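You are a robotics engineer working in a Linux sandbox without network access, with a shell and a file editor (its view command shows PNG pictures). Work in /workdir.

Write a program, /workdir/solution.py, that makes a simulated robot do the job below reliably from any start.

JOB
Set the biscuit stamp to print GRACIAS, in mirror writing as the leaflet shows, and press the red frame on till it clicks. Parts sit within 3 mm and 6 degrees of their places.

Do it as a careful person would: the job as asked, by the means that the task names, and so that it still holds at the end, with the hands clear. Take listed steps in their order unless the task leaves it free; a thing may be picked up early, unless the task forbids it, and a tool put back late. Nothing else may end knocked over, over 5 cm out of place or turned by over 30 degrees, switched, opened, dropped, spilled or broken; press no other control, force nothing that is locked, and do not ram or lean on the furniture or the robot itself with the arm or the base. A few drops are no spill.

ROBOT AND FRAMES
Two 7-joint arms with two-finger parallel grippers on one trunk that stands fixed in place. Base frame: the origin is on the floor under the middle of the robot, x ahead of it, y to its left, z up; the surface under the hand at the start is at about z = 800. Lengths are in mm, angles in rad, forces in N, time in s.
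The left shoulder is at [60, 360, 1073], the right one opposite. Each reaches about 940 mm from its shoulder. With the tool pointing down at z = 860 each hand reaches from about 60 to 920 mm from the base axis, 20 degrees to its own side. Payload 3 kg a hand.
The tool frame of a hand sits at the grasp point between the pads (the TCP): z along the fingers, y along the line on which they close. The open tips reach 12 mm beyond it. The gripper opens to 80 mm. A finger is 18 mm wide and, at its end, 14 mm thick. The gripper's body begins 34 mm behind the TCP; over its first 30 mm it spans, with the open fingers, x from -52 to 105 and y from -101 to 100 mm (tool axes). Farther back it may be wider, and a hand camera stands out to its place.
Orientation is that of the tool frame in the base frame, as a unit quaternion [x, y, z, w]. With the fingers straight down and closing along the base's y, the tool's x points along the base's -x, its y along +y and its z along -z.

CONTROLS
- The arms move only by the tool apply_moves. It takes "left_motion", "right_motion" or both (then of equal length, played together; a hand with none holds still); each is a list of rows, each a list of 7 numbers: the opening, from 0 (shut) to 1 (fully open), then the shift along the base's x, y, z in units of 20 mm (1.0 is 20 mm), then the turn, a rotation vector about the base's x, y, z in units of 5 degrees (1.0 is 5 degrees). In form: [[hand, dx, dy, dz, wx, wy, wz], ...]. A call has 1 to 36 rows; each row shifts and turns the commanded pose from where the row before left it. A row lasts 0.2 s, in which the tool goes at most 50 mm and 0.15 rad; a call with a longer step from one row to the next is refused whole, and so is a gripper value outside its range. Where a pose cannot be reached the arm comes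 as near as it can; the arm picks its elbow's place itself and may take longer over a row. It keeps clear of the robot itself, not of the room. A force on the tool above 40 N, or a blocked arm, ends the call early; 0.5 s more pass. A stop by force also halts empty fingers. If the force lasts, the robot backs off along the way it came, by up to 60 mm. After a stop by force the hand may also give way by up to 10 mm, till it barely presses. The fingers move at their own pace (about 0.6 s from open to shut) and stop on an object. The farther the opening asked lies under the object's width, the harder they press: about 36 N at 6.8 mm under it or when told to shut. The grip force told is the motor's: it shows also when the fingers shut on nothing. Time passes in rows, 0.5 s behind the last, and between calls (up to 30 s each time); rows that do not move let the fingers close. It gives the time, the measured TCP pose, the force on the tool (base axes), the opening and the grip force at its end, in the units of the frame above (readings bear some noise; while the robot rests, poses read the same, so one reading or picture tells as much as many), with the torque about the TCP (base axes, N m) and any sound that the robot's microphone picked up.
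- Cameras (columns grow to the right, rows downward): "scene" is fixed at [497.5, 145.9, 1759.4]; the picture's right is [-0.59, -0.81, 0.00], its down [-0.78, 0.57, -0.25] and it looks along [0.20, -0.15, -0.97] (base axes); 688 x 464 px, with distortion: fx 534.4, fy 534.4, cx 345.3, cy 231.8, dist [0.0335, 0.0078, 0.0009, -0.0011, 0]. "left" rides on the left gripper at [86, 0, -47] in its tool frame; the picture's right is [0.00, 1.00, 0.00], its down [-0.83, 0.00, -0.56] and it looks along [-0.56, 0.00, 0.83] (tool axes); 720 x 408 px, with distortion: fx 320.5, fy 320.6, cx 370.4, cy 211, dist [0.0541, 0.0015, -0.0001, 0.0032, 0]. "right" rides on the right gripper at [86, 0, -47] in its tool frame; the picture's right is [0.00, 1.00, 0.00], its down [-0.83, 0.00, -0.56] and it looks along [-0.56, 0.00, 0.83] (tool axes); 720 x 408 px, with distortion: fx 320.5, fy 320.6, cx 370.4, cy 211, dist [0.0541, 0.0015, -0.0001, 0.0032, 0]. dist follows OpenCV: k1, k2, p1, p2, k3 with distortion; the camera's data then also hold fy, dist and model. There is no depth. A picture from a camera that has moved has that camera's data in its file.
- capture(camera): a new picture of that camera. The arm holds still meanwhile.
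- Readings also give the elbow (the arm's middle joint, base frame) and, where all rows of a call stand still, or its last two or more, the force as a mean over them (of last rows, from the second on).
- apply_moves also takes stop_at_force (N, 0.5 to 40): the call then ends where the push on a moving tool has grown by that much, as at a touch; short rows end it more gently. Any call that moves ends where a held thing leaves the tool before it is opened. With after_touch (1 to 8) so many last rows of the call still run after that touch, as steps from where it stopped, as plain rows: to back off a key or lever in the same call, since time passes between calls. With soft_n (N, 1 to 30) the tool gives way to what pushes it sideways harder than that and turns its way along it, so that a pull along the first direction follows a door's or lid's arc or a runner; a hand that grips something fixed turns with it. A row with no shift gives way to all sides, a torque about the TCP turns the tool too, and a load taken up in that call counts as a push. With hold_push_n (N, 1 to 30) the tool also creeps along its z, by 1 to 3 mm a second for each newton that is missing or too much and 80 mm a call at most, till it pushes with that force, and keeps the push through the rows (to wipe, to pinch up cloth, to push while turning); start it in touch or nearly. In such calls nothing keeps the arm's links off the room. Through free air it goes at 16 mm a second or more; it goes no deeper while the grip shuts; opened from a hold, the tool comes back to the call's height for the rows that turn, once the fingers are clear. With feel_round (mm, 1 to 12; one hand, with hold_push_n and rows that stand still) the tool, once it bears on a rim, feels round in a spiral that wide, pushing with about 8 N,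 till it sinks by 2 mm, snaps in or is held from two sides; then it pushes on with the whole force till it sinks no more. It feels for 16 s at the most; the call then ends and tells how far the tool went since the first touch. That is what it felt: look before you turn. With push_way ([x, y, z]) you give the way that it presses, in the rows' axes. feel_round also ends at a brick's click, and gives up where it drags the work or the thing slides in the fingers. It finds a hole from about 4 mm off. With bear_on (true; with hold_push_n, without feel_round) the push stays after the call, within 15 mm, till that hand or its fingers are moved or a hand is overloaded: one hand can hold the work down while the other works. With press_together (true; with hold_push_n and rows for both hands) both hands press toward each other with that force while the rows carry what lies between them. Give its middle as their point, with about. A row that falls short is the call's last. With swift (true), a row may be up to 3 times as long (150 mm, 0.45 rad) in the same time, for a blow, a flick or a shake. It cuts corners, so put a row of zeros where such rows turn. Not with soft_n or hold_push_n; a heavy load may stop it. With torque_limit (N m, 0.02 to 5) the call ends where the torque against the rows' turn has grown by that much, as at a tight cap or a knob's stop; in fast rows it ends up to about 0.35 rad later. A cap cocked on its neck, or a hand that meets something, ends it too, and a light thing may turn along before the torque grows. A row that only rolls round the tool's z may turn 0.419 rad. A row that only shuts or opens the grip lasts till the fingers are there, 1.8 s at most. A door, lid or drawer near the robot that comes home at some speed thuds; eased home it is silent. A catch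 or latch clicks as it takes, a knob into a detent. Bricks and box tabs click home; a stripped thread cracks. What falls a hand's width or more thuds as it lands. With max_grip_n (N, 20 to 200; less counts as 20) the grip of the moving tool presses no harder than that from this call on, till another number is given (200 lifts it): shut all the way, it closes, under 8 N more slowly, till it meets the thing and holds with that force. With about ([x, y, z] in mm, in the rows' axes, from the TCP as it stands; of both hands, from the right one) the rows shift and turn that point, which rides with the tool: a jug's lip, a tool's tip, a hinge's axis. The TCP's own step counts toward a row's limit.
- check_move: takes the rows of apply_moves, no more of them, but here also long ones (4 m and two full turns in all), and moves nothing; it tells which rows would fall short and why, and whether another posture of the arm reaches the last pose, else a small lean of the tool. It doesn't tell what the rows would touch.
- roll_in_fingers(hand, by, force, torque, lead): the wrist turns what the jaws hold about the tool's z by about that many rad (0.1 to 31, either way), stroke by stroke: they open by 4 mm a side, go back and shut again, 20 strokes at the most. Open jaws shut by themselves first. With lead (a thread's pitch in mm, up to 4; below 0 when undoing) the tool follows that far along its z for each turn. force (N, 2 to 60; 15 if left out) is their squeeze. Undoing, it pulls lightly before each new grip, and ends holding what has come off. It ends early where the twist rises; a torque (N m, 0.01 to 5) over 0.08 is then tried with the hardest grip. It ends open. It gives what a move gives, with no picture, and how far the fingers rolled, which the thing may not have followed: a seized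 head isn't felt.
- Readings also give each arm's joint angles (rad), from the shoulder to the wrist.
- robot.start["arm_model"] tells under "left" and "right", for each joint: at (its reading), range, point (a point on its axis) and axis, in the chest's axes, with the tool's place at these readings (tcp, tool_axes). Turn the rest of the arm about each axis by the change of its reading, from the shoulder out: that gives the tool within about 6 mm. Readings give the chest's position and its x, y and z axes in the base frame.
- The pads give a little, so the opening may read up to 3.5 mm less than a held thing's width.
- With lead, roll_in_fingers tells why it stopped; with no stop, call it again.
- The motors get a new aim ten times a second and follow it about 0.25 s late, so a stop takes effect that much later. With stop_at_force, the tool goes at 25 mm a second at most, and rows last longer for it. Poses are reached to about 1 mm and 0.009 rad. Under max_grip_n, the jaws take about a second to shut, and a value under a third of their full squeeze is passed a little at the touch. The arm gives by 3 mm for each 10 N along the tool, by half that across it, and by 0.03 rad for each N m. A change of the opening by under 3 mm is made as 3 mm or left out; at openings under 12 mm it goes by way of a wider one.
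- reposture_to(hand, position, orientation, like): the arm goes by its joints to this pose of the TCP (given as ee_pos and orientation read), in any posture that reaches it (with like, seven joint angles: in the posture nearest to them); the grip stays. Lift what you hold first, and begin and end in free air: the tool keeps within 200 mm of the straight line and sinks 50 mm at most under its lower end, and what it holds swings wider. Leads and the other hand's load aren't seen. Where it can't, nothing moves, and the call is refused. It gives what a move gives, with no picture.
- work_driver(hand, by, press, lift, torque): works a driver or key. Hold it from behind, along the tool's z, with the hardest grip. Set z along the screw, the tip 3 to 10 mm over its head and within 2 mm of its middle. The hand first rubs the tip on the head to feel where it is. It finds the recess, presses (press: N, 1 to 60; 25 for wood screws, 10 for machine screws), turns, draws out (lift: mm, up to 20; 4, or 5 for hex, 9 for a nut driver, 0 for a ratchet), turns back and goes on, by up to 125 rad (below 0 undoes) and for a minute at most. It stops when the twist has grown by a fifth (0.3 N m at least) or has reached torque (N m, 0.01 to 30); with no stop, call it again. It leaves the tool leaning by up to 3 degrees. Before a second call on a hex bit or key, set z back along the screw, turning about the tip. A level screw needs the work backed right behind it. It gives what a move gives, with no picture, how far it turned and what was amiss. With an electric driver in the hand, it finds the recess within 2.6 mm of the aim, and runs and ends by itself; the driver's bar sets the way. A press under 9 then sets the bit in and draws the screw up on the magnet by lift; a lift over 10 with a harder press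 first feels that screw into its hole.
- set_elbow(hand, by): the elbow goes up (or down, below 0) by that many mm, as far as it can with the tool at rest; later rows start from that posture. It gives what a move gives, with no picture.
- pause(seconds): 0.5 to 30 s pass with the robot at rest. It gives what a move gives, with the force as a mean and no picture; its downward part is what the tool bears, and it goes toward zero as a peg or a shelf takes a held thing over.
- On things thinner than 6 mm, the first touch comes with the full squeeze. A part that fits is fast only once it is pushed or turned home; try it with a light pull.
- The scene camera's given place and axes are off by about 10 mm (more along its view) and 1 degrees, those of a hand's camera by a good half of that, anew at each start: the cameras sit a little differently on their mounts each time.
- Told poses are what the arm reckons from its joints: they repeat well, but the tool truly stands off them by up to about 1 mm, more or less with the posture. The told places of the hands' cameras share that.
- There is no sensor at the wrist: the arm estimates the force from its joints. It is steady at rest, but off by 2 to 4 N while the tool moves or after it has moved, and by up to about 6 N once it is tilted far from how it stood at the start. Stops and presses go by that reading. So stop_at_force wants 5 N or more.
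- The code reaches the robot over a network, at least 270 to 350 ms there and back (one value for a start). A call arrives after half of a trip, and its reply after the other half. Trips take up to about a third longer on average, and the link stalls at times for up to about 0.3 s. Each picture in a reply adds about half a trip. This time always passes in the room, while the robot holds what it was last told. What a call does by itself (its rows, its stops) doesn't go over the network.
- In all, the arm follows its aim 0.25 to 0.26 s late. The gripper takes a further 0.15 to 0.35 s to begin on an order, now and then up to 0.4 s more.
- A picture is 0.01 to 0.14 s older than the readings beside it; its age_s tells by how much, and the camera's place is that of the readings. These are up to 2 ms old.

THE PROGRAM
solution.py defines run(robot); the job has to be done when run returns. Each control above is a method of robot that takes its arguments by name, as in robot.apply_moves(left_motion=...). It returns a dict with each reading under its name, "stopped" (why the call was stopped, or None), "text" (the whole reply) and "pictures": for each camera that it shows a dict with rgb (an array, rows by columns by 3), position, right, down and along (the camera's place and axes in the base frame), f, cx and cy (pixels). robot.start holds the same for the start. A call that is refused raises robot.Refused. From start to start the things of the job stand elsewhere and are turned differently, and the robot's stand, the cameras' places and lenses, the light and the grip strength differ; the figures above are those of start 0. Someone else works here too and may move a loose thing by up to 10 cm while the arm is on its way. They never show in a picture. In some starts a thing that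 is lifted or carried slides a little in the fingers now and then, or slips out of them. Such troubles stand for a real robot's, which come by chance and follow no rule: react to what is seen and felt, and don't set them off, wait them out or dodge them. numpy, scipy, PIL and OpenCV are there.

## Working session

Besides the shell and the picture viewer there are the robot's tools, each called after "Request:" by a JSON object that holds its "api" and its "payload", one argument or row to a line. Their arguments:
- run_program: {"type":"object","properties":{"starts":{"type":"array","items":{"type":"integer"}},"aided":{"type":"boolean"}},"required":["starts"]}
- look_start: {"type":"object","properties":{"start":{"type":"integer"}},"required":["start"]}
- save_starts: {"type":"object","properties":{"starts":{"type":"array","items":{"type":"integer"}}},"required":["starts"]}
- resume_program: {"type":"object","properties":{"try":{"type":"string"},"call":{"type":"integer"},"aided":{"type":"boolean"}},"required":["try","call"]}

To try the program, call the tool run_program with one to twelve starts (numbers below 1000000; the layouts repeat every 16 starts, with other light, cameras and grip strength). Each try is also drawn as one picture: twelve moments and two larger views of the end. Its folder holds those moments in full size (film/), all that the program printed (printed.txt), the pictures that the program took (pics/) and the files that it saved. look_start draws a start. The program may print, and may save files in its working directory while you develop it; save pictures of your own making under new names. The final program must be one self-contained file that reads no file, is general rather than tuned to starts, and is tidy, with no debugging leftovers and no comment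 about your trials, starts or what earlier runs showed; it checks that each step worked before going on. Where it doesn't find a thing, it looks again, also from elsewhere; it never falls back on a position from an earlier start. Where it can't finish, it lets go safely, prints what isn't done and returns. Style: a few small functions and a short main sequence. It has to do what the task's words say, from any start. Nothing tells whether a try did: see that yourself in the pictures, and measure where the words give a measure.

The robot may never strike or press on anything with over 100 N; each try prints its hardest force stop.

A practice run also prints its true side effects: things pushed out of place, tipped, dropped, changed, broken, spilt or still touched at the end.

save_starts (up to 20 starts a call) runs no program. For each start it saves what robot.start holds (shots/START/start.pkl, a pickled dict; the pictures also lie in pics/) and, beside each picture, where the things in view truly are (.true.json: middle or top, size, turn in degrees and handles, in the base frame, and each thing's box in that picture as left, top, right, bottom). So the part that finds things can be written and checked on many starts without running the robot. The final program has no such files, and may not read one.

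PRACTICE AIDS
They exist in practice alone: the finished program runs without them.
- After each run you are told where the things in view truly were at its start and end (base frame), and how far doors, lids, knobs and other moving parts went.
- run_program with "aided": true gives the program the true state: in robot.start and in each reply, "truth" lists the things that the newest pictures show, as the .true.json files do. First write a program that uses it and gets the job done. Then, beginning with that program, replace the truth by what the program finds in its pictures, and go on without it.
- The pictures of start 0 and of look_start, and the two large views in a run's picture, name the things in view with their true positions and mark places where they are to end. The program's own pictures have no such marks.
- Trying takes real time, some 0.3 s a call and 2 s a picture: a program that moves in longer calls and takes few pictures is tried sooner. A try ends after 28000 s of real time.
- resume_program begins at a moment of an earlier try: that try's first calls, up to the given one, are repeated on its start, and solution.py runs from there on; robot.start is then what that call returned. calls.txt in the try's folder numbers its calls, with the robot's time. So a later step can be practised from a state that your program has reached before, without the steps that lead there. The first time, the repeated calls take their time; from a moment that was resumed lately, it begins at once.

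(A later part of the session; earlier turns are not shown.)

```bash
cd /workdir && cat src/d_arm.py src/e_plan.py
```

```text
# ---------------------------------------------------------------- room to move

class Relief:
    """The height of whatever stands on the table, as a map with 1 mm cells."""

    CORNER, SIZE = np.array([-100.0, -900.0]), (1400, 1800)

    def __init__(self, heights=None):
        self.heights = np.full(self.SIZE, TABLE, np.float32) if heights is None else heights.copy()

    def add(self, points):
        """Fill the outline of these points up to the highest of them."""
        outline = cv2.convexHull(np.round(points[:, 1::-1] - self.CORNER[::-1]).astype(np.int32))
        patch = cv2.fillConvexPoly(np.zeros(self.SIZE, np.float32), outline, points[:, 2].max())
        np.maximum(self.heights, patch, out=self.heights)

    def among(self, things):
        """A copy with these things on it, widened by a narrow and by a wide margin."""
        relief = Relief(self.heights)
        for thing in things:
            for part in thing.shape.boxes:
                relief.add(apply(thing.pose, corners([part])))
        relief.narrow, relief.wide = (cv2.dilate(relief.heights, disc(r)) for r in (2, 8))
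        return relief

    def under(self, points, heights):
        """How high the map is under each point."""
        i, j = (np.round(points[..., k] - self.CORNER[k]).astype(int).clip(0, self.SIZE[k] - 1) for k in (0, 1))
        return heights[i, j]

    def room(self, poses, points, heights):
        """For each pose, the least height of its points over the map."""
        points = points @ poses[:, :3, :3].transpose(0, 2, 1) + poses[:, None, :3, 3]
        return (points[..., 2] - self.under(points, heights)).min(-1)


def disc(radius):
    return cv2.getStructuringElement(cv2.MORPH_ELLIPSE, (2 * radius + 1, 2 * radius + 1))


def finger_points(opening):
    """Points on both fingers in the tool frame; the fingers thicken toward the hand."""
    points = lattice((-9, 0, -34), (9, 1, 12), 6)
    points[:, 1] = opening / 2 + points[:, 1] * np.interp(points[:, 2], (-34, -6, 12), (28, 16, 14))
    return np.r_[points, points * (1, -1, 1)]


HAND = np.concatenate([lattice(*box(21, 102, -46, -34), 14), lattice(*box(32, 102, -100, -46), 28),
                       lattice((-52, -18, -80), (-30, 18, -35), 16), lattice((72, -20, -80), (110, 20, -39), 14),
                       lattice(*box(58, 58, -280, -100), 60)])
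JOINT = np.array([(x, y, -55.0 if x or y else -80.0) for x, y in product((-60, 0, 60), repeat=2)])


# ---------------------------------------------------------------- arms

class Arm:
    """One arm with its hand and camera."""

    REACH, UPPER, FORE = 704.0, 326.6, 392.8
    UNITS = np.array([20.0, 20.0, 20.0, 5.0, 5.0, 5.0])

    def __init__(self, robot, name):
        self.robot, self.name, self.camera = robot, name, Camera(robot, name)
        model = robot.start["arm_model"][name]
        self.shoulder = np.add(robot.start["chest position"], model["point"][0])
        self.side = np.sign(self.shoulder[1])
        self.sense = np.sign([model["axis"][0][2], -np.dot(model["axis"][6], model["tool_axes"][2])])
        self.twists = np.sort(np.degrees(model["range"][6]) * self.sense[1]) + (16, -16)
        self.read(robot.start)
        self.eye = inv(self.pose) @ told_pose(robot.start["pictures"][name])
        self.aim, self.settled, self.opening = self.pose, 3, 80.0
        self.load = self.hold = self.grasp = None

    def read(self, reply):
        self.pose = shift(*reply[self.name + "_ee_pos"])
        self.pose[:3, :3] = Rotation.from_quat(reply[self.name + "_orientation"]).as_matrix()
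        self.width, self.joints, self.text = reply[self.name + "_width"], reply[self.name + "_joint angles"], reply["text"]

    def look(self):
        """A picture from the hand. Its camera's axes are told more finely than the tool's, its place less well."""
        view = self.camera.look()
        self.pose = placed(view.told @ inv(self.eye), self.pose[:3, 3])
        view.told = self.pose @ self.eye
        for finger in np.split(finger_points(self.width), 2):
            view.cover(apply(self.pose, finger))
        if self.load:
            self.load.pose = self.pose @ self.hold
        return view

    def measure_load(self, view):
        """See how the load sits in the fingers: as it was taken, unless it has clearly slid or pivoted."""
        view, shape, half = copy(view), self.load.shape, self.grasp.width / 2 + 0.3
        view.told = self.eye
        view.uncover()
        fingers = [Thing(Shape([box(8.5, 14, -34, 11.5)], [], 1), shift(y=side * (half + 14))) for side in (-1, 1)]
        pivots = np.array([0, -1, 1]) * 170 / shape.corners.max()
        slid = [shift(x, 0, z) @ turn(y=a) @ self.hold for x, z, a in product((0, -3, 3), (0, -3, 3), pivots)]
        fits = [best_fit(shape, [self.hold], [view], CLOSE[2:], fingers, firmness=(0.3, 0.3, 3, 6, 3, 6)),
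                best_fit(shape, slid, [view], CLOSE, fingers, firmness=(0.3, 0.3, 0.3, 3, 0.3, 3))]
        found, agreement = fits[int(fits[1][1] > fits[0][1] + 0.08)]
        note('load', agreement, step_between(self.hold, found.pose), *([] if found is fits[1][0] else ['alt', fits[1][1], step_between(self.hold, fits[1][0].pose)[::2]]), fits[0][1])
        if agreement < 0.42:
            raise Trouble("a part sits askew in the fingers")
        self.hold, self.load.pose = found.pose, self.pose @ found.pose

    def bearing(self, poses):
        return np.degrees(np.arctan2(poses[:, 1, 3] - self.shoulder[1], poses[:, 0, 3] - self.shoulder[0]))

    def coordinates(self, poses):
        """Place, swing from straight down, and yaw as the wrist can take it."""
        spin = Rotation.from_matrix(poses[:, :3, :3] @ DOWN[:3, :3])
        yaw = 2 * np.arctan2(*spin.as_quat()[:, 2:].T)
        swing = (spin * Rotation.from_rotvec(np.outer(-yaw, (0, 0, 1)))).as_rotvec()
        least = self.bearing(poses) + self.twists.mean() - 180
        return np.c_[poses[:, :3, 3], np.degrees(swing[:, :2]), least + (np.degrees(yaw) - least) % 360]

    def posture(self, poses):
        """For each pose, wrist, elbow and forearm axis with the elbow on top."""
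        axis = poses[:, :3, 2]
        knuckle = poses[:, :3, 3] - 207 * axis
        forearm = knuckle - self.shoulder
        for _ in range(4):
            wrist = knuckle - 88 * unit(forearm - axis * dot(forearm, axis))
            span, out = norm(wrist - self.shoulder, axis=1)[:, None], unit(wrist - self.shoulder)
            up = unit((0, 0, 1) - out * out[:, 2:])
            run = (span ** 2 + self.UPPER ** 2 - self.FORE ** 2) / (2 * span)
            rise = np.sqrt(np.maximum(self.UPPER ** 2 - run ** 2, 0))
            slope = np.arctan2(rise, span - run) + 0.21
            forearm = out * np.cos(slope) - up * np.sin(slope)
        return wrist, self.shoulder + out * run + up * rise, forearm

    def slack(self, poses):
        """For each pose, what is left to the arm's nearest limit, in mm or degrees."""
        wrist, _, forearm = self.posture(poses)
        span = norm(wrist - self.shoulder, axis=1)
        bend = np.degrees(np.arccos(dot(forearm, poses[:, :3, 2])[:, 0]))
        twist = np.degrees(np.arctan2(dot(forearm, poses[:, :3, 1]), -dot(forearm, poses[:, :3, 0])))[:, 0]
        twist = (-twist - self.twists.mean() + 180) % 360 + self.twists.mean() - 180
        plain = self.coordinates(poses)[:, 5] - self.bearing(poses)
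        return np.min([self.REACH - span, span - 260, bend - 24, 50 - abs(twist - plain),
                       twist - self.twists[0], self.twists[1] - twist, 260 + self.side * poses[:, 1, 3]], 0)

    def room(self, poses, relief, opening):
        """For each pose, how far fingers, hand and arm stay above everything, margins taken off."""
        wrist, elbow, _ = self.posture(poses)
        links = np.r_[np.linspace(wrist, elbow, 9), np.linspace(elbow, self.shoulder, 7)[1:4]][:, :, None] + JOINT
        return np.min([relief.room(poses, finger_points(opening), relief.narrow) - 1.5,
                       relief.room(poses, HAND, relief.wide) - 3,
                       (links[..., 2] - relief.under(links, relief.wide)).min((0, 2))], 0)

    def clearance(self, poses, relief):
        """The same for the hand as it is now, with what it holds."""
        room = self.room(poses, relief, max(self.width, self.opening))
        if self.load:
            room = np.minimum(room, relief.room(poses, apply(self.hold, self.load.shape.points), relief.wide))
        return room

    @staticmethod
    def line(stops, detail=1):
        """Poses along straight lines through these coordinates, so many to a row."""
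        steps = []
        for a, b in zip(stops, stops[1:]):
            rows = max(norm((b - a)[:3]) / 40, (norm((b - a)[3:5]) + abs(b - a)[5]) / 7.5, 1)
            steps += list(np.linspace(a, b, detail * int(np.ceil(rows)) + 1)[1:])
        return np.array([shift(*q[:3]) @ turn(*q[3:5]) @ turn(z=q[5]) @ DOWN for q in steps])

    def route(self, goal, relief):
        """The shortest of a few ways to the goal that keeps the hand and its load clear."""
        ends = self.coordinates(np.array([self.pose, goal]))
        ways = [ends]
        for height, inset in product((890, 920, 960, 1020, 1110, 1160), (0, 0.12, 0.3)):
            over = [np.r_[q[:2] + inset * (self.shoulder[:2] - q[:2]), max(q[2], height), q[3:]] for q in ends]
            erect = [q * (1, 1, 1, 0, 0, 1) for q in over]
            ways += [[ends[0], *over, ends[1]], [ends[0], *erect, ends[1]]]
        for way in sorted(ways, key=lambda w: abs(np.diff(w, axis=0)).sum()):
            poses = np.r_[[self.pose], self.line(way, 4)]
            room = self.clearance(poses, relief)
            gone = np.r_[0, norm(np.diff(poses[:, :3, 3], axis=0), axis=1).cumsum()]
            need = np.minimum(np.minimum(room[0] + gone / 8, room[-1] + (gone[-1] - gone) / 8) - 1, 14)
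            if (room >= need).all() and self.slack(poses).min() > min(-8, self.slack(poses[:1])[0] - 1):
                return self.line(way)
        raise Trouble("the %s hand finds no free way" % self.name)

    def follow(self, poses, **options):
        """Move through the poses, one a row, and tell whether the arm came through unhindered."""
        rows = []
        for T in [*poses, poses[-1]]:
            step = np.round(step_between(self.aim, T) / self.UNITS, 2)
            self.aim = nudged(self.aim, step * self.UNITS)
            rows.append([self.opening / 80, *step.tolist()])
        for first in range(0, len(rows), 36):
            reply = self.robot.apply_moves(**{self.name + "_motion": rows[first:first + 36]}, **options)
            self.read(reply)
            if reply["stopped"] or "out of reach" in self.text:
                self.aim, self.settled = self.pose, 0
                self.check_load()
                return False
        # Rows count from the commanded pose, which is not told: it is averaged from the readings.
        self.settled = min(self.settled + 1, 4)
        self.aim = nudged(self.aim, step_between(self.aim, self.pose) / self.settled)
        self.check_load()
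        return True

    def check_load(self):
        if self.load and "left the tool" in self.text:
            self.grip(0)
        if self.load and self.width < 10:
            self.load = None
            raise Trouble("a part slipped out of the fingers")

    def unwind(self, relief):
        """Bring an elbow that has strayed back on top, where there is room for it."""
        stray, here = abs(self.joints[2]), self.pose[None]
        if stray < 0.35 or self.clearance(here, relief)[0] < 20 + 40 * stray ** 2:
            return
        bearing = self.bearing(here)[0]
        first, last = np.radians([bearing, self.coordinates(here)[0, 5] - bearing]) * self.sense
        try:
            self.read(self.robot.reposture_to(
                hand=self.name, position=self.pose[:3, 3].tolist(), like=[first, 0.3, 0, self.joints[3], 0, 1.3, last],
                orientation=Rotation.from_matrix(self.pose[:3, :3]).as_quat().tolist()))
            self.aim, self.settled = self.pose, 0
        except self.robot.Refused:
            pass

    def go(self, goal, relief):
        """Move to the goal through free air."""
        for _ in range(2):
            self.follow(self.route(goal, relief))
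            self.unwind(relief)
            if norm(step_between(self.pose, goal)) < 4:
                return
        raise Trouble("the %s hand did not get where it should" % self.name)

    def slide(self, goal, **options):
        """Move straight to the goal."""
        return self.follow(self.line(self.coordinates(np.array([self.pose, goal]))), **options)

    def lower(self, goal, step, force):
        """Move straight to the goal in short rows, and tell whether nothing was in the way."""
        way = step_between(self.pose, goal)
        count = int(max(norm(way[:3]) / step, norm(way[3:]) / 4)) + 1
        return self.follow([nudged(self.pose, way * (k + 1) / count) for k in range(count)], stop_at_force=force)

    def grip(self, opening):
        self.opening = opening
        self.read(self.robot.apply_moves(**{self.name + "_motion": [[opening / 80, 0, 0, 0, 0, 0, 0]]}))

    def rise(self):
        """Take a hand that is down among the parts straight up."""
        if self.pose[2, 3] < TABLE + 110:
            self.slide(shift(z=50) @ self.pose)

    def park(self, relief):
        goal = shift(620, 480 * self.side, 1130) @ turn(z=-90 * self.side) @ DOWN
        if norm(step_between(self.pose, goal)) > 4:
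            self.go(goal, relief)

    def lookouts(self, point, distances, relief):
        """Poses within reach from which the camera looks at the point."""
        poses = []
        for distance, yaw, pitch, roll in product(distances, range(0, 360, 15), (-10, 5, 20, 34), (-15, 0, 15)):
            T = turn(z=yaw) @ DOWN @ turn(roll, pitch)
            poses.append(placed(T, point - apply(T @ self.eye, (0, 0, distance))))
        poses = np.array(poses)
        poses = poses[self.slack(poses) > 5]
        return poses[self.clearance(poses, relief) > 20] if len(poses) else poses


# ---------------------------------------------------------------- planning

# The tool's pose on the part, and that pose once the pads have squared the part up.
Grasp = namedtuple("Grasp", "pose squared width opening cost neat")


def grasps(axis, width, low, high, lifts, steepness=(-2, 2), neat=True):
    """Grasps that close along one axis of a part and keep the finger tips from passing a box."""
    middle, half, found = np.add(high, low) / 2, np.subtract(high, low) / 2, []
    for angle, y, lift in product(range(0, 360, 10), np.eye(3)[axis] * [[1], [-1]], lifts):
        z = apply(turn(*angle * y), np.eye(3)[axis - 1])
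        T = shift(*middle + np.clip(2 * z, -1, 1) * (half - 12 * abs(z) - 9 * abs(np.cross(y, z))) - lift * z)
        T[:3, :3] = np.c_[np.cross(y, z), y, z]
        if steepness[0] < -z[2] < steepness[1]:
            found.append(Grasp(T, T, width, width + 12, 0.8 * lift / max(*lifts, 1), neat))
    return found


def askew(grasp, roll, yaw, x, y):
    """A grasp whose pads meet a tile at an angle or off its middle; good enough to get it out of a tight place."""
    skew = np.hypot(roll, yaw)
    opening = min(3 * round((grasp.width + 9 + skew / 5 + 2 * abs(y)) / 3), 80)
    cost = grasp.cost + (skew / 16) ** 2 + (abs(x) + abs(y)) / 8
    return Grasp(grasp.pose @ turn(roll, 0, yaw) @ shift(x, y), grasp.pose, grasp.width, opening, cost, False)


GRASPS = {
    TILE: grasps(1, 22, (-5, 0, 13), (5, 0, 20), (0,), (0.4, 2))
    + grasps(1, 26, (-5, 0, 1), (5, 0, 21), (0, 5), (-2, 0.4))
    + grasps(0, 18, (0, -7, 6), (0, 7, 17), (0, 4, 8)) + grasps(2, 23.5, (-5, -7, 11.7), (5, 7, 11.7), (0, 5)),
    FRAME: [g for x in (0, -55, 55) for g in grasps(1, 44, (x - 12, 0, 5), (x + 12, 0, 19), (0, 4, 9), (0.8, 2), x == 0)],
    BLOCK: grasps(1, 56, (-12, 0, -30), (12, 0, -12), (0, 7), (0.8, 2)),
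}
ASKEW = [askew(grasp, *off) for grasp in GRASPS[TILE]
         for off in [*product((-22, -11, 0, 11, 22), (-30, -15, 0, 15, 30), (-3, 0, 3), (0,)),
                     *product((-8, -4, 0, 4, 8), (0,), (-3, 0, 3), (-24, 24))]]
LEANS = [turn(), turn(20), turn(-20), turn(y=20), turn(y=-20)]


def merits(arms, poses, choices, relief):
    """For each arm, pose of a part and grasp: how good the hand's pose is, or minus infinity."""
    tools = np.array(poses)[:, None] @ np.array([g.pose for g in choices])
    openings = np.array([g.opening for g in choices])
    lean = np.degrees(np.arccos(np.clip(-tools[..., 2, 2], -1, 1)))
    merit = np.full((len(arms), *lean.shape), -np.inf)
    for (arm, mine), opening in product(zip(arms, merit), set(openings)):
        chosen = (lean < 47) & (openings == opening)
        if chosen.any():
            slack, room = arm.slack(tools[chosen]), arm.room(tools[chosen], relief, opening)
            good = np.minimum(slack, 25) / 20 + np.minimum(room, 6) / 8 - (lean[chosen] / 25) ** 2 - 2
            mine[chosen] = np.where((slack > 0) & (room > 0), good, -np.inf)
    return merit - [g.cost for g in choices]


def offers(arms, thing, relief):
    """The best grasps at which the thing can be taken where it is, and their merits for each arm."""
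    for choices in [GRASPS[thing.shape]] + [ASKEW] * (thing.shape is TILE):
        merit = merits(arms, [thing.pose], choices, relief)[:, 0]
        best = [i for i in np.argsort(-merit.max(0))[:80] if np.isfinite(merit[:, i]).any()]
        if best:
            return [choices[i] for i in best], merit[:, best]
    raise Trouble("no hand can get at it")


def free_spots(board, relief, count):
    """Level places far from all else, near the middle of the arms' reach."""
    points = apply(board.pose, grid(np.arange(-200, 201, 20), np.arange(-260, 101, 20), 0)).reshape(-1, 3)
    points[:, 2] = surface(board, points)
    around = points[:, None] + grid(*[np.arange(-120, 121, 6)] * 2, 0).reshape(-1, 3)
    rise, away = relief.under(around, relief.narrow) - around[..., 2], norm(around - points[:, None], axis=2)
    space = np.where(abs(rise) > 4, np.where(rise > 15, away, 2 * away), 120).min(1)
    merit, spots = np.minimum(space, 70) - norm(points[:, :2] - (600, 0), axis=1) / 8, []
    for _ in range(count):
        spots.append(points[merit.argmax()])
        merit[norm(points - spots[-1], axis=1) < 60] = -np.inf
    return spots


def level_places(shape, board, relief):
    """Places where a long part rests on one level with room round it, the handiest first."""
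    low, high = shape.corners.min(0), shape.corners.max(0)
    base, around = (grid(np.linspace(-1, 1, 30) * (high[0] + m), np.linspace(-1, 1, 15) * (high[1] + m), low[2]) for m in (3, 22))
    places = []
    for x, y, yaw in product(range(-160, 161, 20), range(-240, 101, 20), range(0, 360, 15)):
        T = board.pose @ shift(x, y) @ turn(z=yaw)
        T[2, 3] = surface(board, T[:3, 3]) - low[2]
        level = T[2, 3] + low[2]
        if relief.under(apply(T, base), relief.heights).min() > level - 3 < relief.under(apply(T, around), relief.narrow).max() < level + 3:
            places.append((norm(T[:2, 3] - (600, 0)) + 0.7 * abs((yaw + 90) % 180 - 90) - 5 * level, T))
    return [T for _, T in sorted(places, key=lambda place: place[0])]


def spare_places(shape, board, relief, rests=RESTS[:1]):
    """Free places to put a part down."""
    if shape is not TILE:
        return level_places(shape, board, relief)[:150 if len(rests) > 1 else 16]
    return [resting(turn(z=yaw) @ rest, spot, spot[2])
            for spot, rest, yaw in product(free_spots(board, relief, 3), rests, range(0, 360, 30))]


def way_stations(arms, shape, goals, board, relief):
    """The goals, then the places from which one move leads there, then those two moves off; each with its worth."""
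    worth = np.zeros(len(goals))
    yield goals, worth
    stops = spare_places(shape, board, relief, RESTS[:5])
    choices, leans = [g for g in GRASPS[shape] if g.neat and g.cost < 0.5], LEANS[:5 if shape is TILE else 1]
    lifting = merits(arms, stops, choices, relief)
    for _ in range(3):
        values = (lifting + (merits(arms, goals, choices, relief) + worth[:, None]).max(1, keepdims=True)).max((0, 2))
        best = np.flatnonzero(np.isfinite(values))
        if not len(best):
            return
        goals = [leaned(stops[i], lean) for i in best for lean in leans]
        worth = np.array([values[i] - lean_of(lean) / 40 for i in best for lean in leans])
        yield goals, worth


def leaned(T, lean):
    return resting(T @ lean, apply(T, MIDDLE), apply(T, TILE.corners)[:, 2].min()) if lean_of(lean) else T


def plan(thing, arms, choices, merit, goals, board, relief):
    """The next move that brings a thing nearer to a goal: arm, grasp, where to take it, and whether that is a goal.

    Where no grasp suits both ends, the thing is set down on the way; a tile may be let go leaning, to tip over.
    """
    up = abs(thing.pose[2, :3]).argmax()
    for moves, (places, worth) in enumerate(way_stations(arms, thing.shape, goals, board, relief)):
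        total = merits(arms, places, [g._replace(pose=g.squared) for g in choices], relief) + worth[:, None] + merit[:, None]
        plain = [T[2, up] * np.sign(thing.pose[2, up]) > 0.99 and apply(T, MIDDLE)[2] < TABLE + 30 for T in places]
        total[:, ~np.array(plain)[:, None] & ~np.array([g.neat for g in choices])] = -np.inf
        if np.isfinite(total).any():
            arm, place, grasp = np.unravel_index(total.argmax(), total.shape)
            return arms[arm], choices[grasp], places[place], moves == 0
    raise Trouble("no hand can take it where it has to go")


def pockets(block, index):
    """The poses in which a letter of the word may sit. The first is on the right, as a stamp prints mirrored."""
    return [block.pose @ shift(22 * (3 - index), 0, -9) @ turn(z=yaw) for yaw in (0, 180)[:1 + (WORD[index] in REVERSIBLE)]]


def seats(block):
    """The poses in which the frame may sit."""
    return [block.pose @ shift(z=-12) @ turn(z=yaw) for yaw in (0, 180)]


def sits_at(thing, poses, distance=3, angle=6):
    steps = np.array([step_between(T, thing.pose) for T in poses])
    return ((norm(steps[:, :3], axis=1) < distance) & (norm(steps[:, 3:], axis=1) < angle)).any()
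```

```bash
cd /workdir && cat src/f_job.py src/z_dev.py mk.sh; cat off.py
```

```text
# ---------------------------------------------------------------- keeping track of things

def varied(poses, count):
    """A few of the poses whose orientations differ most."""
    flat = poses[:, :3, :3].reshape(-1, 9)
    chosen = [poses[:, 2, 0].argmax()]
    while len(chosen) < count:
        chosen.append(norm(flat[:, None] - flat[chosen], axis=2).min(1).argmax())
    return poses[chosen]


class Bench:
    """The arms, and what is known about the things in front of them."""

    def __init__(self, robot):
        self.arms, self.scene = [Arm(robot, name) for name in ("left", "right")], Camera(robot, "scene")
        self.ground, self.random = Relief(np.full(Relief.SIZE, TABLE + 240, np.float32)), np.random.default_rng(0)
        self.board = self.leaflet = self.block = self.frame = None
        self.loose, self.letters, self.clicked = [], {}, False

    def things(self):
        """The parts that lie about or sit in the block."""
        for index, tile in self.letters.items():
            tile.pose = pockets(self.block, index)[0]
        return self.loose + list(self.letters.values()) * (self.block in self.loose)

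    def tiles(self):
        return [t for t in self.loose if t.shape is TILE]

    def scenery(self, without=None):
        return [t for t in self.things() + [self.board, self.leaflet] if t is not without]

    def relief(self, without=None):
        return self.ground.among([t for t in (self.loose if without is self.block else self.things()) if t is not without])

    def send(self, arm, goal):
        """Move one arm, with the other out of its way."""
        relief = self.relief()
        for other in self.arms:
            if other is not arm:
                other.park(relief)
        arm.go(goal, relief)

    def tour(self):
        """Pictures from above with the arms out of the way, and from both hands from several sides."""
        for arm in self.arms:
            arm.rise()
            arm.opening = 0 if arm.load else 80
            arm.park(self.relief())
        views = [self.scene.look()]
        board, relief = find_board(views), Relief()
        relief.add(apply(board.pose, corners([box(700, 400, 0, 110)])))
        for y in range(0, 200, 10):
            relief.add(apply(board.pose, corners([((-255, 140 + y, 0), (255, 400, min(1.38 * y + 10, 260)))])))
        relief = relief.among([])
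        for arm in self.arms:
            target = board.place + (0, 90 * arm.side, 0) + self.random.uniform(-20, 20, 3)
            poses = varied(arm.lookouts(target, (270, 330), relief), 5)
            for T in poses[arm.coordinates(poses)[:, 5].argsort()[::int(arm.side)]]:
                arm.go(T, relief)
                views.append(arm.look())
                if arm.load:
                    views[-1].cover(apply(arm.load.pose, 1.2 * arm.load.shape.corners))
            arm.park(relief)
        return views

    def survey(self):
        """Find everything anew."""
        views, cameras = self.tour(), [self.scene] + [arm.camera for arm in self.arms]
        held = [arm.load for arm in self.arms]
        self.board = calibrate(views, cameras)
        self.leaflet, self.loose, self.letters = find_leaflet(views, self.board), [], {}
        for name, find in (("block", find_block), ("frame", find_frame)):
            if getattr(self, name) is None or getattr(self, name) not in held:
                part, agreement = find(views, self.board, self.leaflet, self.scenery())
                note('survey', name, agreement, step_between(np.eye(4), inv(self.board.pose) @ part.pose))
                if agreement < 0.42:
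                    raise Trouble("the %s is not to be seen" % name)
                setattr(self, name, part)
                self.loose.append(part)
        if self.block in self.loose:
            self.read_word(views)
        for _ in range(2):
            spots = tile_spots(views, self.board, self.leaflet, self.things())
            found = sorted((find_tile(spot, views, self.board, self.scenery()) for spot in spots), key=lambda pair: -pair[0])
            self.loose += [tile for _, tile in found if tile]
            note('  spots', [(m, t.letter, apply(inv(self.board.pose), t.place), lean_of(t.pose)) if t else '-' for m, t in found if not t or m < 0.85 or not t.letter or lean_of(t.pose) > 5])
            fit(self.things() + [self.board], views, (5, 4, 3, 3, 2, 2, 1.5), self.scenery(), cameras + views)
        self.ground = find_relief(views, self.board, self.leaflet, self.things())
        note('SURVEY', ''.join(t.letter or '?' for t in self.tiles()), list(self.letters))

    def read_word(self, views):
        """See which letters sit in their pockets. A new word is set so that it stands upright below the leaflet."""
        self.letters, readings = {}, []
        tiles = [t for t in (tile_at(pockets(self.block, i)[0], views, self.scenery()) for i in range(len(WORD))) if t]
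        for block in (Thing(BLOCK, self.block.pose @ turn(z=yaw)) for yaw in (0, 180)):
            letters = {i: t for (i, letter), t in product(enumerate(WORD), tiles)
                       if t.letter == letter and sits_at(t, pockets(block, i))}
            readings.append((len(letters) + block.pose[:3, 1] @ self.board.pose[:3, 1] / 3, block.pose, letters))
        _, self.block.pose, self.letters = max(readings, key=lambda reading: reading[0])
        self.loose += [t for t in tiles if t not in self.letters.values()]

    def track(self, arm, thing):
        """Take a close picture, and bring the poses of a resting thing and of the arm's load up to date."""
        view, others = arm.look(), self.scenery(thing)
        if arm.load:
            arm.measure_load(view)
            others.append(arm.load)
        guesses = [nudged(thing.pose, np.array([x, y, 0, 0, 0, yaw])) for (x, y), yaw in product(
            ((0, 0), (2, 2), (2, -2), (-2, 2), (-2, -2)), (0, -12, 12) if thing.shape is TILE else (0,))]
        found, agreement = best_fit(thing.shape, guesses, [view], CLOSE, others, firmness=(0.1, 0.1, 5, 6, 6, 0.05))
        note('track', kind(thing), agreement, step_between(thing.pose, found.pose), lean_of(found.pose))
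        if agreement < 0.45:
            raise Trouble("a part is not where it was")
        thing.pose = found.pose
        if thing.shape is TILE:
            read_letter(thing, [view], others)
        return view

    def inspect(self):
        """Read the word from above, and make sure that it is whole."""
        choices = []
        for arm in self.arms:
            for T in arm.lookouts(self.block.place, (170, 220), self.relief()):
                eye = inv(self.block.pose) @ T @ arm.eye
                choices.append((abs(eye[0, 0]) - eye[2, 2] - norm(step_between(arm.pose, T)) / 2000, arm, T))
        _, arm, T = max(choices, key=lambda choice: choice[0])
        self.send(arm, T)
        view = self.track(arm, self.frame if self.clicked else self.block)
        if self.clicked:
            self.block.pose = self.frame.pose @ shift(z=12)
        self.read_word([view])
        if len(self.letters) < len(WORD):
            raise Trouble("the word is not whole")


# ---------------------------------------------------------------- handling

def take(bench, arm, thing, grasp):
    """Look at a thing from close by and, if it is what it was taken for, lift it."""
    known = copy(thing)
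    arm.opening = grasp.opening
    bench.send(arm, shift(z=45) @ thing.pose @ grasp.pose)
    bench.track(arm, thing)
    if thing.letter != known.letter or not sits_at(thing, [known.pose], 8, 15):
        return
    goal = thing.pose @ grasp.pose
    up = unit((0, 0, 1) - goal[:3, 1] * goal[2, 1])
    arm.slide(shift(*32 * up) @ goal)
    free = arm.lower(goal, 4, 8)
    note('at', free, step_between(goal, arm.pose))
    if not free and norm(step_between(goal, arm.pose)[:3]) > 3:
        raise Trouble("something is in the way of the fingers")
    arm.grip(0)
    note('width', arm.width, grasp.width)
    if abs(arm.width - grasp.width) > (3 if grasp.neat else 9):
        arm.grip(grasp.opening)
        raise Trouble("the fingers did not get hold of a part")
    hold, middle = inv(grasp.squared), thing.shape.corners.mean(0)
    arm.hold = placed(hold, apply(inv(arm.pose) @ thing.pose, middle) * (1, 0, 1) - hold[:3, :3] @ middle)
    arm.load, arm.grasp = thing, grasp
    bench.loose.remove(thing)
    arm.slide(shift(z=45) @ arm.pose)


def release(bench, arm):
    thing, arm.load = arm.load, None
    arm.grip(arm.grasp.opening)
    thing.pose = arm.pose @ arm.hold
    bench.loose.append(thing)
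    arm.slide(shift(z=45) @ arm.pose)
    return thing


def set_down(bench, arm, place):
    """Put the load down, and see how it has come to rest."""
    goal = place @ inv(arm.hold)
    bench.send(arm, shift(z=30) @ goal)
    free = arm.lower(shift(z=0.5) @ goal, 3, 6)
    note('down', free, step_between(goal, arm.pose))
    if arm.pose[2, 3] - goal[2, 3] > 10:
        raise Trouble("something is in the way of a part")
    thing = release(bench, arm)
    if thing.shape is TILE:
        thing.pose = settled(thing.pose)
    thing.pose = shift(z=surface(bench.board, thing.place) - apply(thing.pose, thing.shape.corners)[:, 2].min()) @ thing.pose
    bench.track(arm, thing)


def advance(bench, thing, goals=None, finish=set_down):
    """Make one move that brings a thing to a goal, or else nearer to it. Without goals it is put aside."""
    relief, holders = bench.relief(thing), [arm for arm in bench.arms if arm.load is thing]
    goals = goals or spare_places(thing.shape, bench.board, relief)
    if holders:
        choices = holders, [holders[0].grasp._replace(squared=inv(holders[0].hold), neat=True)], np.zeros((1, 1))
    else:
        choices = bench.arms, *offers(bench.arms, thing, relief)
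    arm, grasp, place, last = plan(thing, *choices, goals, bench.board, relief)
    note('PLAN', kind(thing), arm.name, grasp[2:], 180 - lean_of(thing.pose @ grasp.pose), 180 - lean_of(place @ grasp.squared), last)
    if not holders:
        take(bench, arm, thing, grasp)
    if arm.load:
        (finish if last else set_down)(bench, arm, place)


def mate(bench, arm, place, entry, spread):
    """Lower the load to its place in the block, whose rim it passes `entry` above that.

    Where the load lands on the rim it is tried again a little aside; the height at which it landed
    tells how far the camera misjudged it along the line of sight.
    """
    seat, misses = inv(bench.block.pose) @ place, []

    def tool(height, aside=(0, 0)):
        return bench.block.pose @ shift(*aside, height) @ seat @ inv(arm.hold)

    def height():
        return arm.pose[2, 3] - tool(0)[2, 3]

    bench.send(arm, tool(entry + 34))
    for attempt in range(12):
        view = bench.track(arm, bench.block)
        ray = unit(arm.load.place - view.pose[:3, 3]) @ bench.block.pose[:3, :3]
        aside = np.mean(misses or [0]) * ray[:2] * ray[2] / (ray[2] ** 2 + 0.05)
        aside += spread * np.sqrt(attempt) * np.array([1.5 * np.cos(2.4 * attempt), np.sin(2.4 * attempt)])
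        arm.slide(tool(entry + 20, aside))
        all(arm.lower(tool(z, aside), step, 6) for z, step in ((entry + 6, 5), (entry + 2.5, 3), (-2, 1.5)))
        if 1.5 < height() < entry - 3:
            arm.lower(shift(z=-height() - 2) @ arm.pose, 1, 10)
        note('MATE', attempt, aside, step_between(tool(0), arm.pose) @ np.kron(np.eye(2), bench.block.pose[:3, :3]))
        if height() < 2.5:
            return
        misses += [height() - entry] * int(abs(height() - entry) < 3)
        arm.slide(tool(entry + 34))
    raise Trouble("a part does not go into its place")


def insert(bench, arm, place):
    """Set the tile in the hand into its pocket, and see that it sits there."""
    index = min(range(len(WORD)), key=lambda i: norm(step_between(pockets(bench.block, i)[0], place)[:3]))
    mate(bench, arm, place, 9, 0.35)
    bench.letters[index] = release(bench, arm)
    bench.loose.remove(bench.letters[index])
    view = bench.track(arm, bench.block)
    tile = tile_at(pockets(bench.block, index)[0], [view], bench.scenery(bench.letters[index]))
    if not (tile and tile.letter == WORD[index] and sits_at(tile, pockets(bench.block, index))):
        raise Trouble("the letter %s does not sit in its pocket" % WORD[index])


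def press(bench, arm, place):
    """Set the frame in the hand over the letters and press it till it clicks."""
    mate(bench, arm, place, 12, 0.7)
    for force in (30, 34, 37):
        arm.lower(shift(z=-14) @ arm.pose, 1, force)
        bench.clicked = "snap" in arm.text or "click" in arm.text
        note('PRESS', force, bench.clicked, step_between(place @ inv(arm.hold), arm.pose))
        if bench.clicked:
            release(bench, arm)
            return
    raise Trouble("the frame does not click")


# ---------------------------------------------------------------- the job

def strays(bench):
    """What is left in a hand, or has come to lie on the block."""
    def on_block(thing):
        return (abs(apply(inv(bench.block.pose) @ thing.pose, thing.shape.points))[:, :2] < (93, 26)).all(1).any()

    return [arm.load for arm in bench.arms if arm.load] or [t for t in bench.loose if t is not bench.block and on_block(t)]


def steady_block(bench):
    """Move a block that is tilted or overhangs to a level place."""
    block = bench.block
    for _ in range(4):
        if lean_of(block.pose) < 2.5 and np.ptp(surface(bench.board, apply(block.pose, 0.95 * BLOCK.corners))) == 0:
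            return
        advance(bench, block)
        if not bench.letters and block.pose[:3, 1] @ bench.board.pose[:3, 1] < 0:
            block.pose = block.pose @ turn(z=180)
    raise Trouble("the block does not stand firmly")


def set_letter(bench, index):
    """Bring a tile with this letter of the word into its pocket. Tiles that can't be read are stood up first."""
    for _ in range(10):
        if index in bench.letters:
            return
        right, unread = ([t for t in bench.tiles() if t.letter == letter] for letter in (WORD[index], None))
        if right:
            advance(bench, max(right, key=lambda t: t.pose[2, 2]), pockets(bench.block, index), insert)
        elif unread:
            advance(bench, unread[0])
        else:
            raise Trouble("no tile with the letter %s is to be seen" % WORD[index])
    raise Trouble("the letter %s is not set" % WORD[index])


def press_frame(bench):
    for _ in range(5):
        advance(bench, bench.frame, seats(bench.block), press)
        if bench.clicked:
            return
    raise Trouble("the frame is not on")


def assemble(bench):
    """Look at everything, and go on with the job from where it stands."""
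    bench.survey()
    if strays(bench):
        advance(bench, strays(bench)[0])
        return
    steady_block(bench)
    for index in range(len(WORD)):
        set_letter(bench, index)
    bench.inspect()
    press_frame(bench)
    bench.inspect()


def leave(bench, arm):
    """Put down what the hand still holds, and take it out of the way."""
    arm.rise()
    if arm.load:
        advance(bench, arm.load)
    arm.park(bench.relief())


def attempt(step, *arguments):
    try:
        step(*arguments)
    except Trouble as trouble:
        print("Trouble:", trouble)
        note('TROUBLE', trouble)


def run(robot):
    bench = Bench(robot)
    for _ in range(ROUNDS):
        if not bench.clicked:
            attempt(assemble, bench)
    for arm in bench.arms:
        attempt(leave, bench, arm)
    missing = [letter for index, letter in enumerate(WORD) if index not in bench.letters]
    if missing:
        print("Not seen in their pockets:", " ".join(missing))
    print("The frame has clicked on." if bench.clicked else "Not done: the frame is not pressed on.")


import pickle, traceback, os
LOG, NOTES, LAST, MATES = [], [], {}, []
def note(*a):
    def f(x):
        if isinstance(x, (tuple, list)): return '(' + ' '.join(map(f, x)) + ')'
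        if isinstance(x, np.ndarray): return '[' + ' '.join('%.1f' % v for v in x.ravel()) + ']'
        return '%.2f' % x if isinstance(x, float) else str(x)
    if a[0] == 'MATE': MATES.append((len(LOG) - 1, LAST['r']))
    NOTES.append('%d/%d %.0fs ' % (LAST.get('n', 0), len(LOG) - 1, LAST.get('clock', 0)) + ' '.join(map(f, a)))
def kind(t): return 'block' if t.shape is BLOCK else 'frame' if t.shape is FRAME else 'tile ' + (t.letter or '?')
class Spy:
    def __init__(s, robot): s.robot, s.start, s.Refused = robot, robot.start, robot.Refused
    def __getattr__(s, name):
        def call(**k):
            LAST['n'] = LAST.get('n', 0) + 1
            r = getattr(s.robot, name)(**k)
            LAST['clock'] = r.get('clock', LAST.get('clock', 0))
            if name == 'capture':
                b = LAST['bench']; c = [a.camera for a in b.arms] + [b.scene]
                ts = b.loose + list(b.letters.values()) + [a.load for a in b.arms if a.load]
                st = dict(things=[(kind(t), t.pose, t.letter) for t in ts], clicked=b.clicked, letters={i: ts.index(t) for i, t in b.letters.items()},
                          grasps={a.name: tuple(a.grasp) if a.grasp else None for a in b.arms}, cams={x.name: (x.mount, x.cast) for x in c},
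                          arms={a.name: (a.width, a.hold if a.load else None, ts.index(a.load) if a.load else None) for a in b.arms},
                          fixed=(b.board.pose, b.leaflet.pose) if b.leaflet else None)
                pic = dict(r['pictures'][k['camera']]); pic['rgb'] = cv2.imencode('.png', pic['rgb'])[1]
                LOG.append(dict(cam=k['camera'], pic=pic, truth=r.get('truth'), r=LAST.get('r'), st=st, n=LAST['n']))
            else:
                LAST['r'] = {a: v for a, v in r.items() if a not in ('pictures', 'truth')}
                odd = [l for l in r['text'].split('\n') if any(w in l.lower() for w in ('reach', 'heard', 'click', 'thud', 'slip', 'blocked')) and not l.startswith('stopped')]
                if odd or r['stopped'] and 'changed by as much' not in r['stopped']: note('  !', name, str(r['stopped'])[:70], [l[:90] for l in odd])
            return r
        return call
_run, _init = run, Bench.__init__
def _spy_init(self, robot): LAST['bench'] = self; _init(self, robot)
Bench.__init__ = _spy_init
def run(robot):
    try:
        _run(Spy(robot))
    except Exception:
        note(traceback.format_exc()); print(traceback.format_exc()[-150:])
    finally:
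        pickle.dump(dict(log=LOG, mates=MATES, start={k: v for k, v in robot.start.items()}), open('log.pkl', 'wb'))
        open('notes.txt', 'w').write('\n'.join(NOTES) + '\n')
cd /workdir; cat src/a_geom.py src/b_view.py src/c_find.py src/d_arm.py src/e_plan.py src/f_job.py src/z_dev.py > solution.py; python3 -m pyflakes solution.py 2>/dev/null; python3 -c "import solution"
# offline harness
import pickle, glob, types, numpy as np, cv2, time
from tools import montage, truth
np.set_printoptions(suppress=True,precision=2,linewidth=200)
def lib(parts='a_geom b_view c_find d_arm'):
    S=types.ModuleType('S')
    for p in parts.split(): exec(compile(open(f'/workdir/src/{p}.py').read(),p+'.py','exec'),S.__dict__)
    return S
SURV={0:'009',3:'009',**{n:'012' for n in (1,4,5,6,7,8,10,11,12,13,14)}}
def survey(S,n):
    D=pickle.load(open(f'runs/{SURV[n]}_start{n}/log.pkl','rb'))
    class R:
        start=D['start']
        def capture(s,camera): return dict(s.r,pictures={camera:s.pic})
    r=R(); arms={k:S.Arm(r,k) for k in('left','right')}; scene=S.Camera(r,'scene'); views=[]; T={}
    for l in D['log']:
        r.pic=l['pic']; r.r=l['r']
        if l['cam']=='scene': views.append(S.View(scene,r.pic))
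        else: arms[l['cam']].read(l['r']); views.append(arms[l['cam']].look())
        for t in l['truth']: T[(t['name'],tuple(np.round(np.array(t['centre'])/5)))]=t
    return views,[arms['left'].camera,arms['right'].camera,scene],list(T.values()),arms
def overlay(S,v,things,sc=3,pad=12,crop=True,col=(255,0,255)):
    im=cv2.resize(v.image,None,fx=sc,fy=sc,interpolation=cv2.INTER_CUBIC).clip(0,255).astype(np.uint8); U=[]
    for t in things:
        P=S.apply(t.pose,t.shape.points); u=v.project(P); U.append(u); u=u[~t.hides(P,v.pose[:3,3])]
        for p in u:
            if abs(p).max()<5000: cv2.circle(im,tuple(np.round((p+.5)*sc-.5).astype(int)),1 if sc>3 else 0,col,-1)
    if not crop: return im
    u=np.concatenate(U); lo=np.maximum(u.min(0)-pad,0); hi=np.maximum(u.max(0)+pad,lo+5)
    return im[int(lo[1]*sc):int(hi[1]*sc),int(lo[0]*sc):int(hi[0]*sc)]
def restore(S,n):
    V,C,T,A=survey(S,n); m,b,lf,bl,fr,tl=pickle.load(open('things/%d.pkl'%n,'rb'))
    for c,(mt,cast) in zip(C,m): c.mount,c.cast=mt,cast
    for v,mt in zip(V,m[3:]): v.mount=mt
    return V,C,T,A,S.Thing(S.BOARD,b),S.Thing(S.LEAFLET,lf),S.Thing(S.BLOCK,bl),S.Thing(S.FRAME,fr),[S.Thing(S.TILE,p,l) for p,l in tl]
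def fitw(im,w,h):
    if im.size==0: return np.zeros((h,w,3),np.uint8)
    k=min(w/im.shape[1],h/im.shape[0]); return cv2.resize(im,None,fx=k,fy=k,interpolation=cv2.INTER_AREA if k<1 else cv2.INTER_CUBIC)
_D={}
def logged(S,run,k):
    """view k of a logged run, with the things as they were known just before it"""
    if run not in _D: _D[run]=pickle.load(open(f'runs/{run}/log.pkl','rb'))
    D=_D[run]; l=D['log'][k]; pic=dict(l['pic']); pic['rgb']=cv2.imdecode(pic['rgb'],1); st=l['st']
    class R:
        start=D['start'] if 'left' in D['start'].get('pictures',{}) else pickle.load(open('shots/%s/start.pkl'%run.split('start')[1],'rb'))
        def capture(s,camera): return dict(l['r'],pictures={camera:pic})
    shapes={len(x.points):x for x in (S.TILE,S.BLOCK,S.FRAME)}; shapes.update({342:S.BLOCK,430:S.FRAME,'block':S.BLOCK,'frame':S.FRAME})
    things=[S.Thing(shapes.get(n,S.TILE),p,le) for n,p,le in st['things']]
    arm=None
    if l['cam']=='scene': c=S.Camera(R(),'scene'); c.mount,c.cast=st['cams']['scene']; v=S.View(c,pic)
    else:
        arm=S.Arm(R(),l['cam']); arm.camera.mount,arm.camera.cast=st['cams'][l['cam']]; arm.read(l['r']); arm.width,arm.hold,i=st['arms'][l['cam']]
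        if i is not None: arm.load=things[i]
        v=arm.look()
    v.raw=pic['rgb']; v.truth=l['truth']; v.reply=l['r']
    return v,arm,things,([S.Thing(S.BOARD,st['fixed'][0]),S.Thing(S.LEAFLET,st['fixed'][1])] if st['fixed'] else [])
def zoom(S,v,things,box,sc=4,dots=True):
    x0,y0,x1,y1=box; im=cv2.resize(v.raw[y0:y1,x0:x1],None,fx=sc,fy=sc,interpolation=cv2.INTER_CUBIC)
    for t,col in zip(things,[(255,0,255),(0,255,255),(255,255,0)]*9):
        P=S.apply(t.pose,t.shape.points); u=v.project(P); ok=v.shows(u)
        for o in things: ok&=~o.hides(P,v.pose[:3,3])
        for p in u[ok]: cv2.circle(im,tuple(np.round((p-(x0,y0)+.5)*sc-.5).astype(int)),1,col,-1)
    return im
```

```bash
cd /workdir && cat t12.py t17.py t18.py; ls runs | tail -20
```

```text
from off import *
import copy, itertools
from multiprocessing import Pool
S=lib('a_geom b_view c_find d_arm e_plan'); S.note=lambda *a:None; cv2.setNumThreads(0)
def holds(runs):
    out=[]
    for run in runs:
        D=pickle.load(open(f'runs/{run}/log.pkl','rb')); cur=None
        for k,l in enumerate(D['log']):
            a=l['st']['arms'].get(l['cam'])
            if a and a[2] is not None and l['st']['things'][a[2]][0] not in('frame','block',430) and l['r'][l['cam']+'_ee_pos'][2]<930:
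                if cur is None: cur=(run,[],a[1]); out.append(cur)
                cur[1].append(k)
            else: cur=None
    return out
def ncc(tile,v):
    f=S.gather([v],S.dark,S.apply(tile.pose,S.FACE))[0]
    m=cv2.matchTemplate(np.float32(np.nan_to_num(f,nan=np.nanmean(f))),S.GLYPHS[tile.letter],cv2.TM_CCOEFF_NORMED); i,j=np.unravel_index(m.argmax(),m.shape)
    return m.max(),(i-3)/2,(j-3)/2
def one(h):
    run,ks,hold=h; out=[]
    for k in ks[:3]+ks[3:][-1:]:
        v,arm,things,fx=logged(S,run,k); inner=copy.copy(v); inner.told=arm.eye
        t=S.Thing(S.TILE,hold,arm.load.letter); q=S.fit([t],[inner],(5,4,3,2,2),firmness=(1,1,1,12,1,12))
        d=S.step_between(hold,t.pose); inner.open=np.ones_like(inner.open)
        out.append('q%.2f %4.1f %4.1f p%4.1f n%.2f %4.1f %4.1f'%(q,d[0],d[2],d[4],*ncc(t,inner)))
    return '%s %2d %s %4.0f '%(run[2]+run[9:],ks[0],arm.load.letter,np.degrees(np.arctan2((hold[:3,2])[0],-hold[2,2])))+' | '.join(out)
if __name__=='__main__':
    H=holds(['020_start%d'%n for n in (0,1,2,3,4,5,9,14)])
    for r in Pool(2).map(one,H): print(r)
from t12 import *
import random
H=holds(['020_start%d'%n for n in (0,1,2,3,4,5,9,14)]+['015_start0','015_start1'])
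def one(h):
    run,ks,hold=h; v,arm,things,fx=logged(S,run,ks[0]); N=[]; S.note=lambda *a:N.append(a); w=22 if arm.width>19.5 else 18
    arm.grasp=S.Grasp(0,0,w,0,0,0); arm.hold=hold; rng=np.random.default_rng(ks[0]); E=[]
    try:
        arm.measure_load(v); ref=arm.hold
        for i in range(5):
            x,z,a=rng.uniform(-1,1,3)*(4,4,12); arm.hold=S.shift(x,0,z)@S.turn(y=a)@ref; arm.measure_load(v); E.append(S.step_between(ref,arm.hold)[::2])
    except S.Trouble: pass
    n=N[0]; return '%s %2d q%.2f %s '%(run[1:3]+run[9:],ks[0],n[1],n[2][::2].round(1))+('alt %.2f %s'%(n[4],n[5].round(1)) if len(n)>4 else 'SLID %.2f'%n[3])+' max err %s'%(np.abs(E).max(0).round(1) if E else '')
for r in Pool(2).map(one,H): print(r)
from t14 import *
def one(h):
    run,ks,hold=h; v,arm,inner,F=prep(run,ks[0])
    t,q=S.best_fit(S.TILE,[S.shift(x,0,z)@hold for x,z in((0,0),(1,1),(-1,-1),(-1,1),(1,-1),(0,2))],[inner],(5,4,3,2,2),F,firmness=(.3,.3,.3,1,60,1))
    d=S.step_between(hold,t.pose)
    P,sl,off,n=S.edge_terms(t,inner,2.5,F); L=S.apply(np.linalg.inv(t.pose),P); e=S.apply(np.linalg.inv(t.pose),inner.pose[:3,3]); L[:,0]*=np.sign(e[0])
    out=np.einsum('ni,ni->n',sl,P-S.apply(t.pose,(0,0,11))); o=off*np.sign(out)/np.linalg.norm(sl,axis=1)
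    cls={'bot':L[:,2]<.2,'flpost':(abs(L[:,1])>12.8)&(L[:,2]>.2)&(L[:,2]<10.9),'uppost':(abs(abs(L[:,1])-11)<.2)&(L[:,2]<20.6)&(L[:,2]>1),'front':(L[:,2]>20.9)&(L[:,0]>8.8),'back':(L[:,2]>20.9)&(L[:,0]<-8.8)}
    r=[np.median(o[m]) if m.any() else np.nan for m in cls.values()]
    inc=np.degrees(np.arctan2(abs(e[0]),e[2]-21))
    # raw profiles along the middle column
    return inc,'%s %2d inc %2.0f q%.2f %s %s'%(run[1:3]+run[9:],ks[0],inc,q,d.round(1),np.round(r,2)),r
R=sorted(Pool(2).map(one,H),key=lambda r:r[0])
for r in R: print(r[1])
print(np.nanmedian([r[2] for r in R],0))
012_start7
012_start8
013_start0
013_start1
014_start0
014_start1
015_start0
015_start1
016_start1
017_start1
018_start1
019_start10
020_start0
020_start1
020_start14
020_start2
020_start3
020_start4
020_start5
020_start9
```

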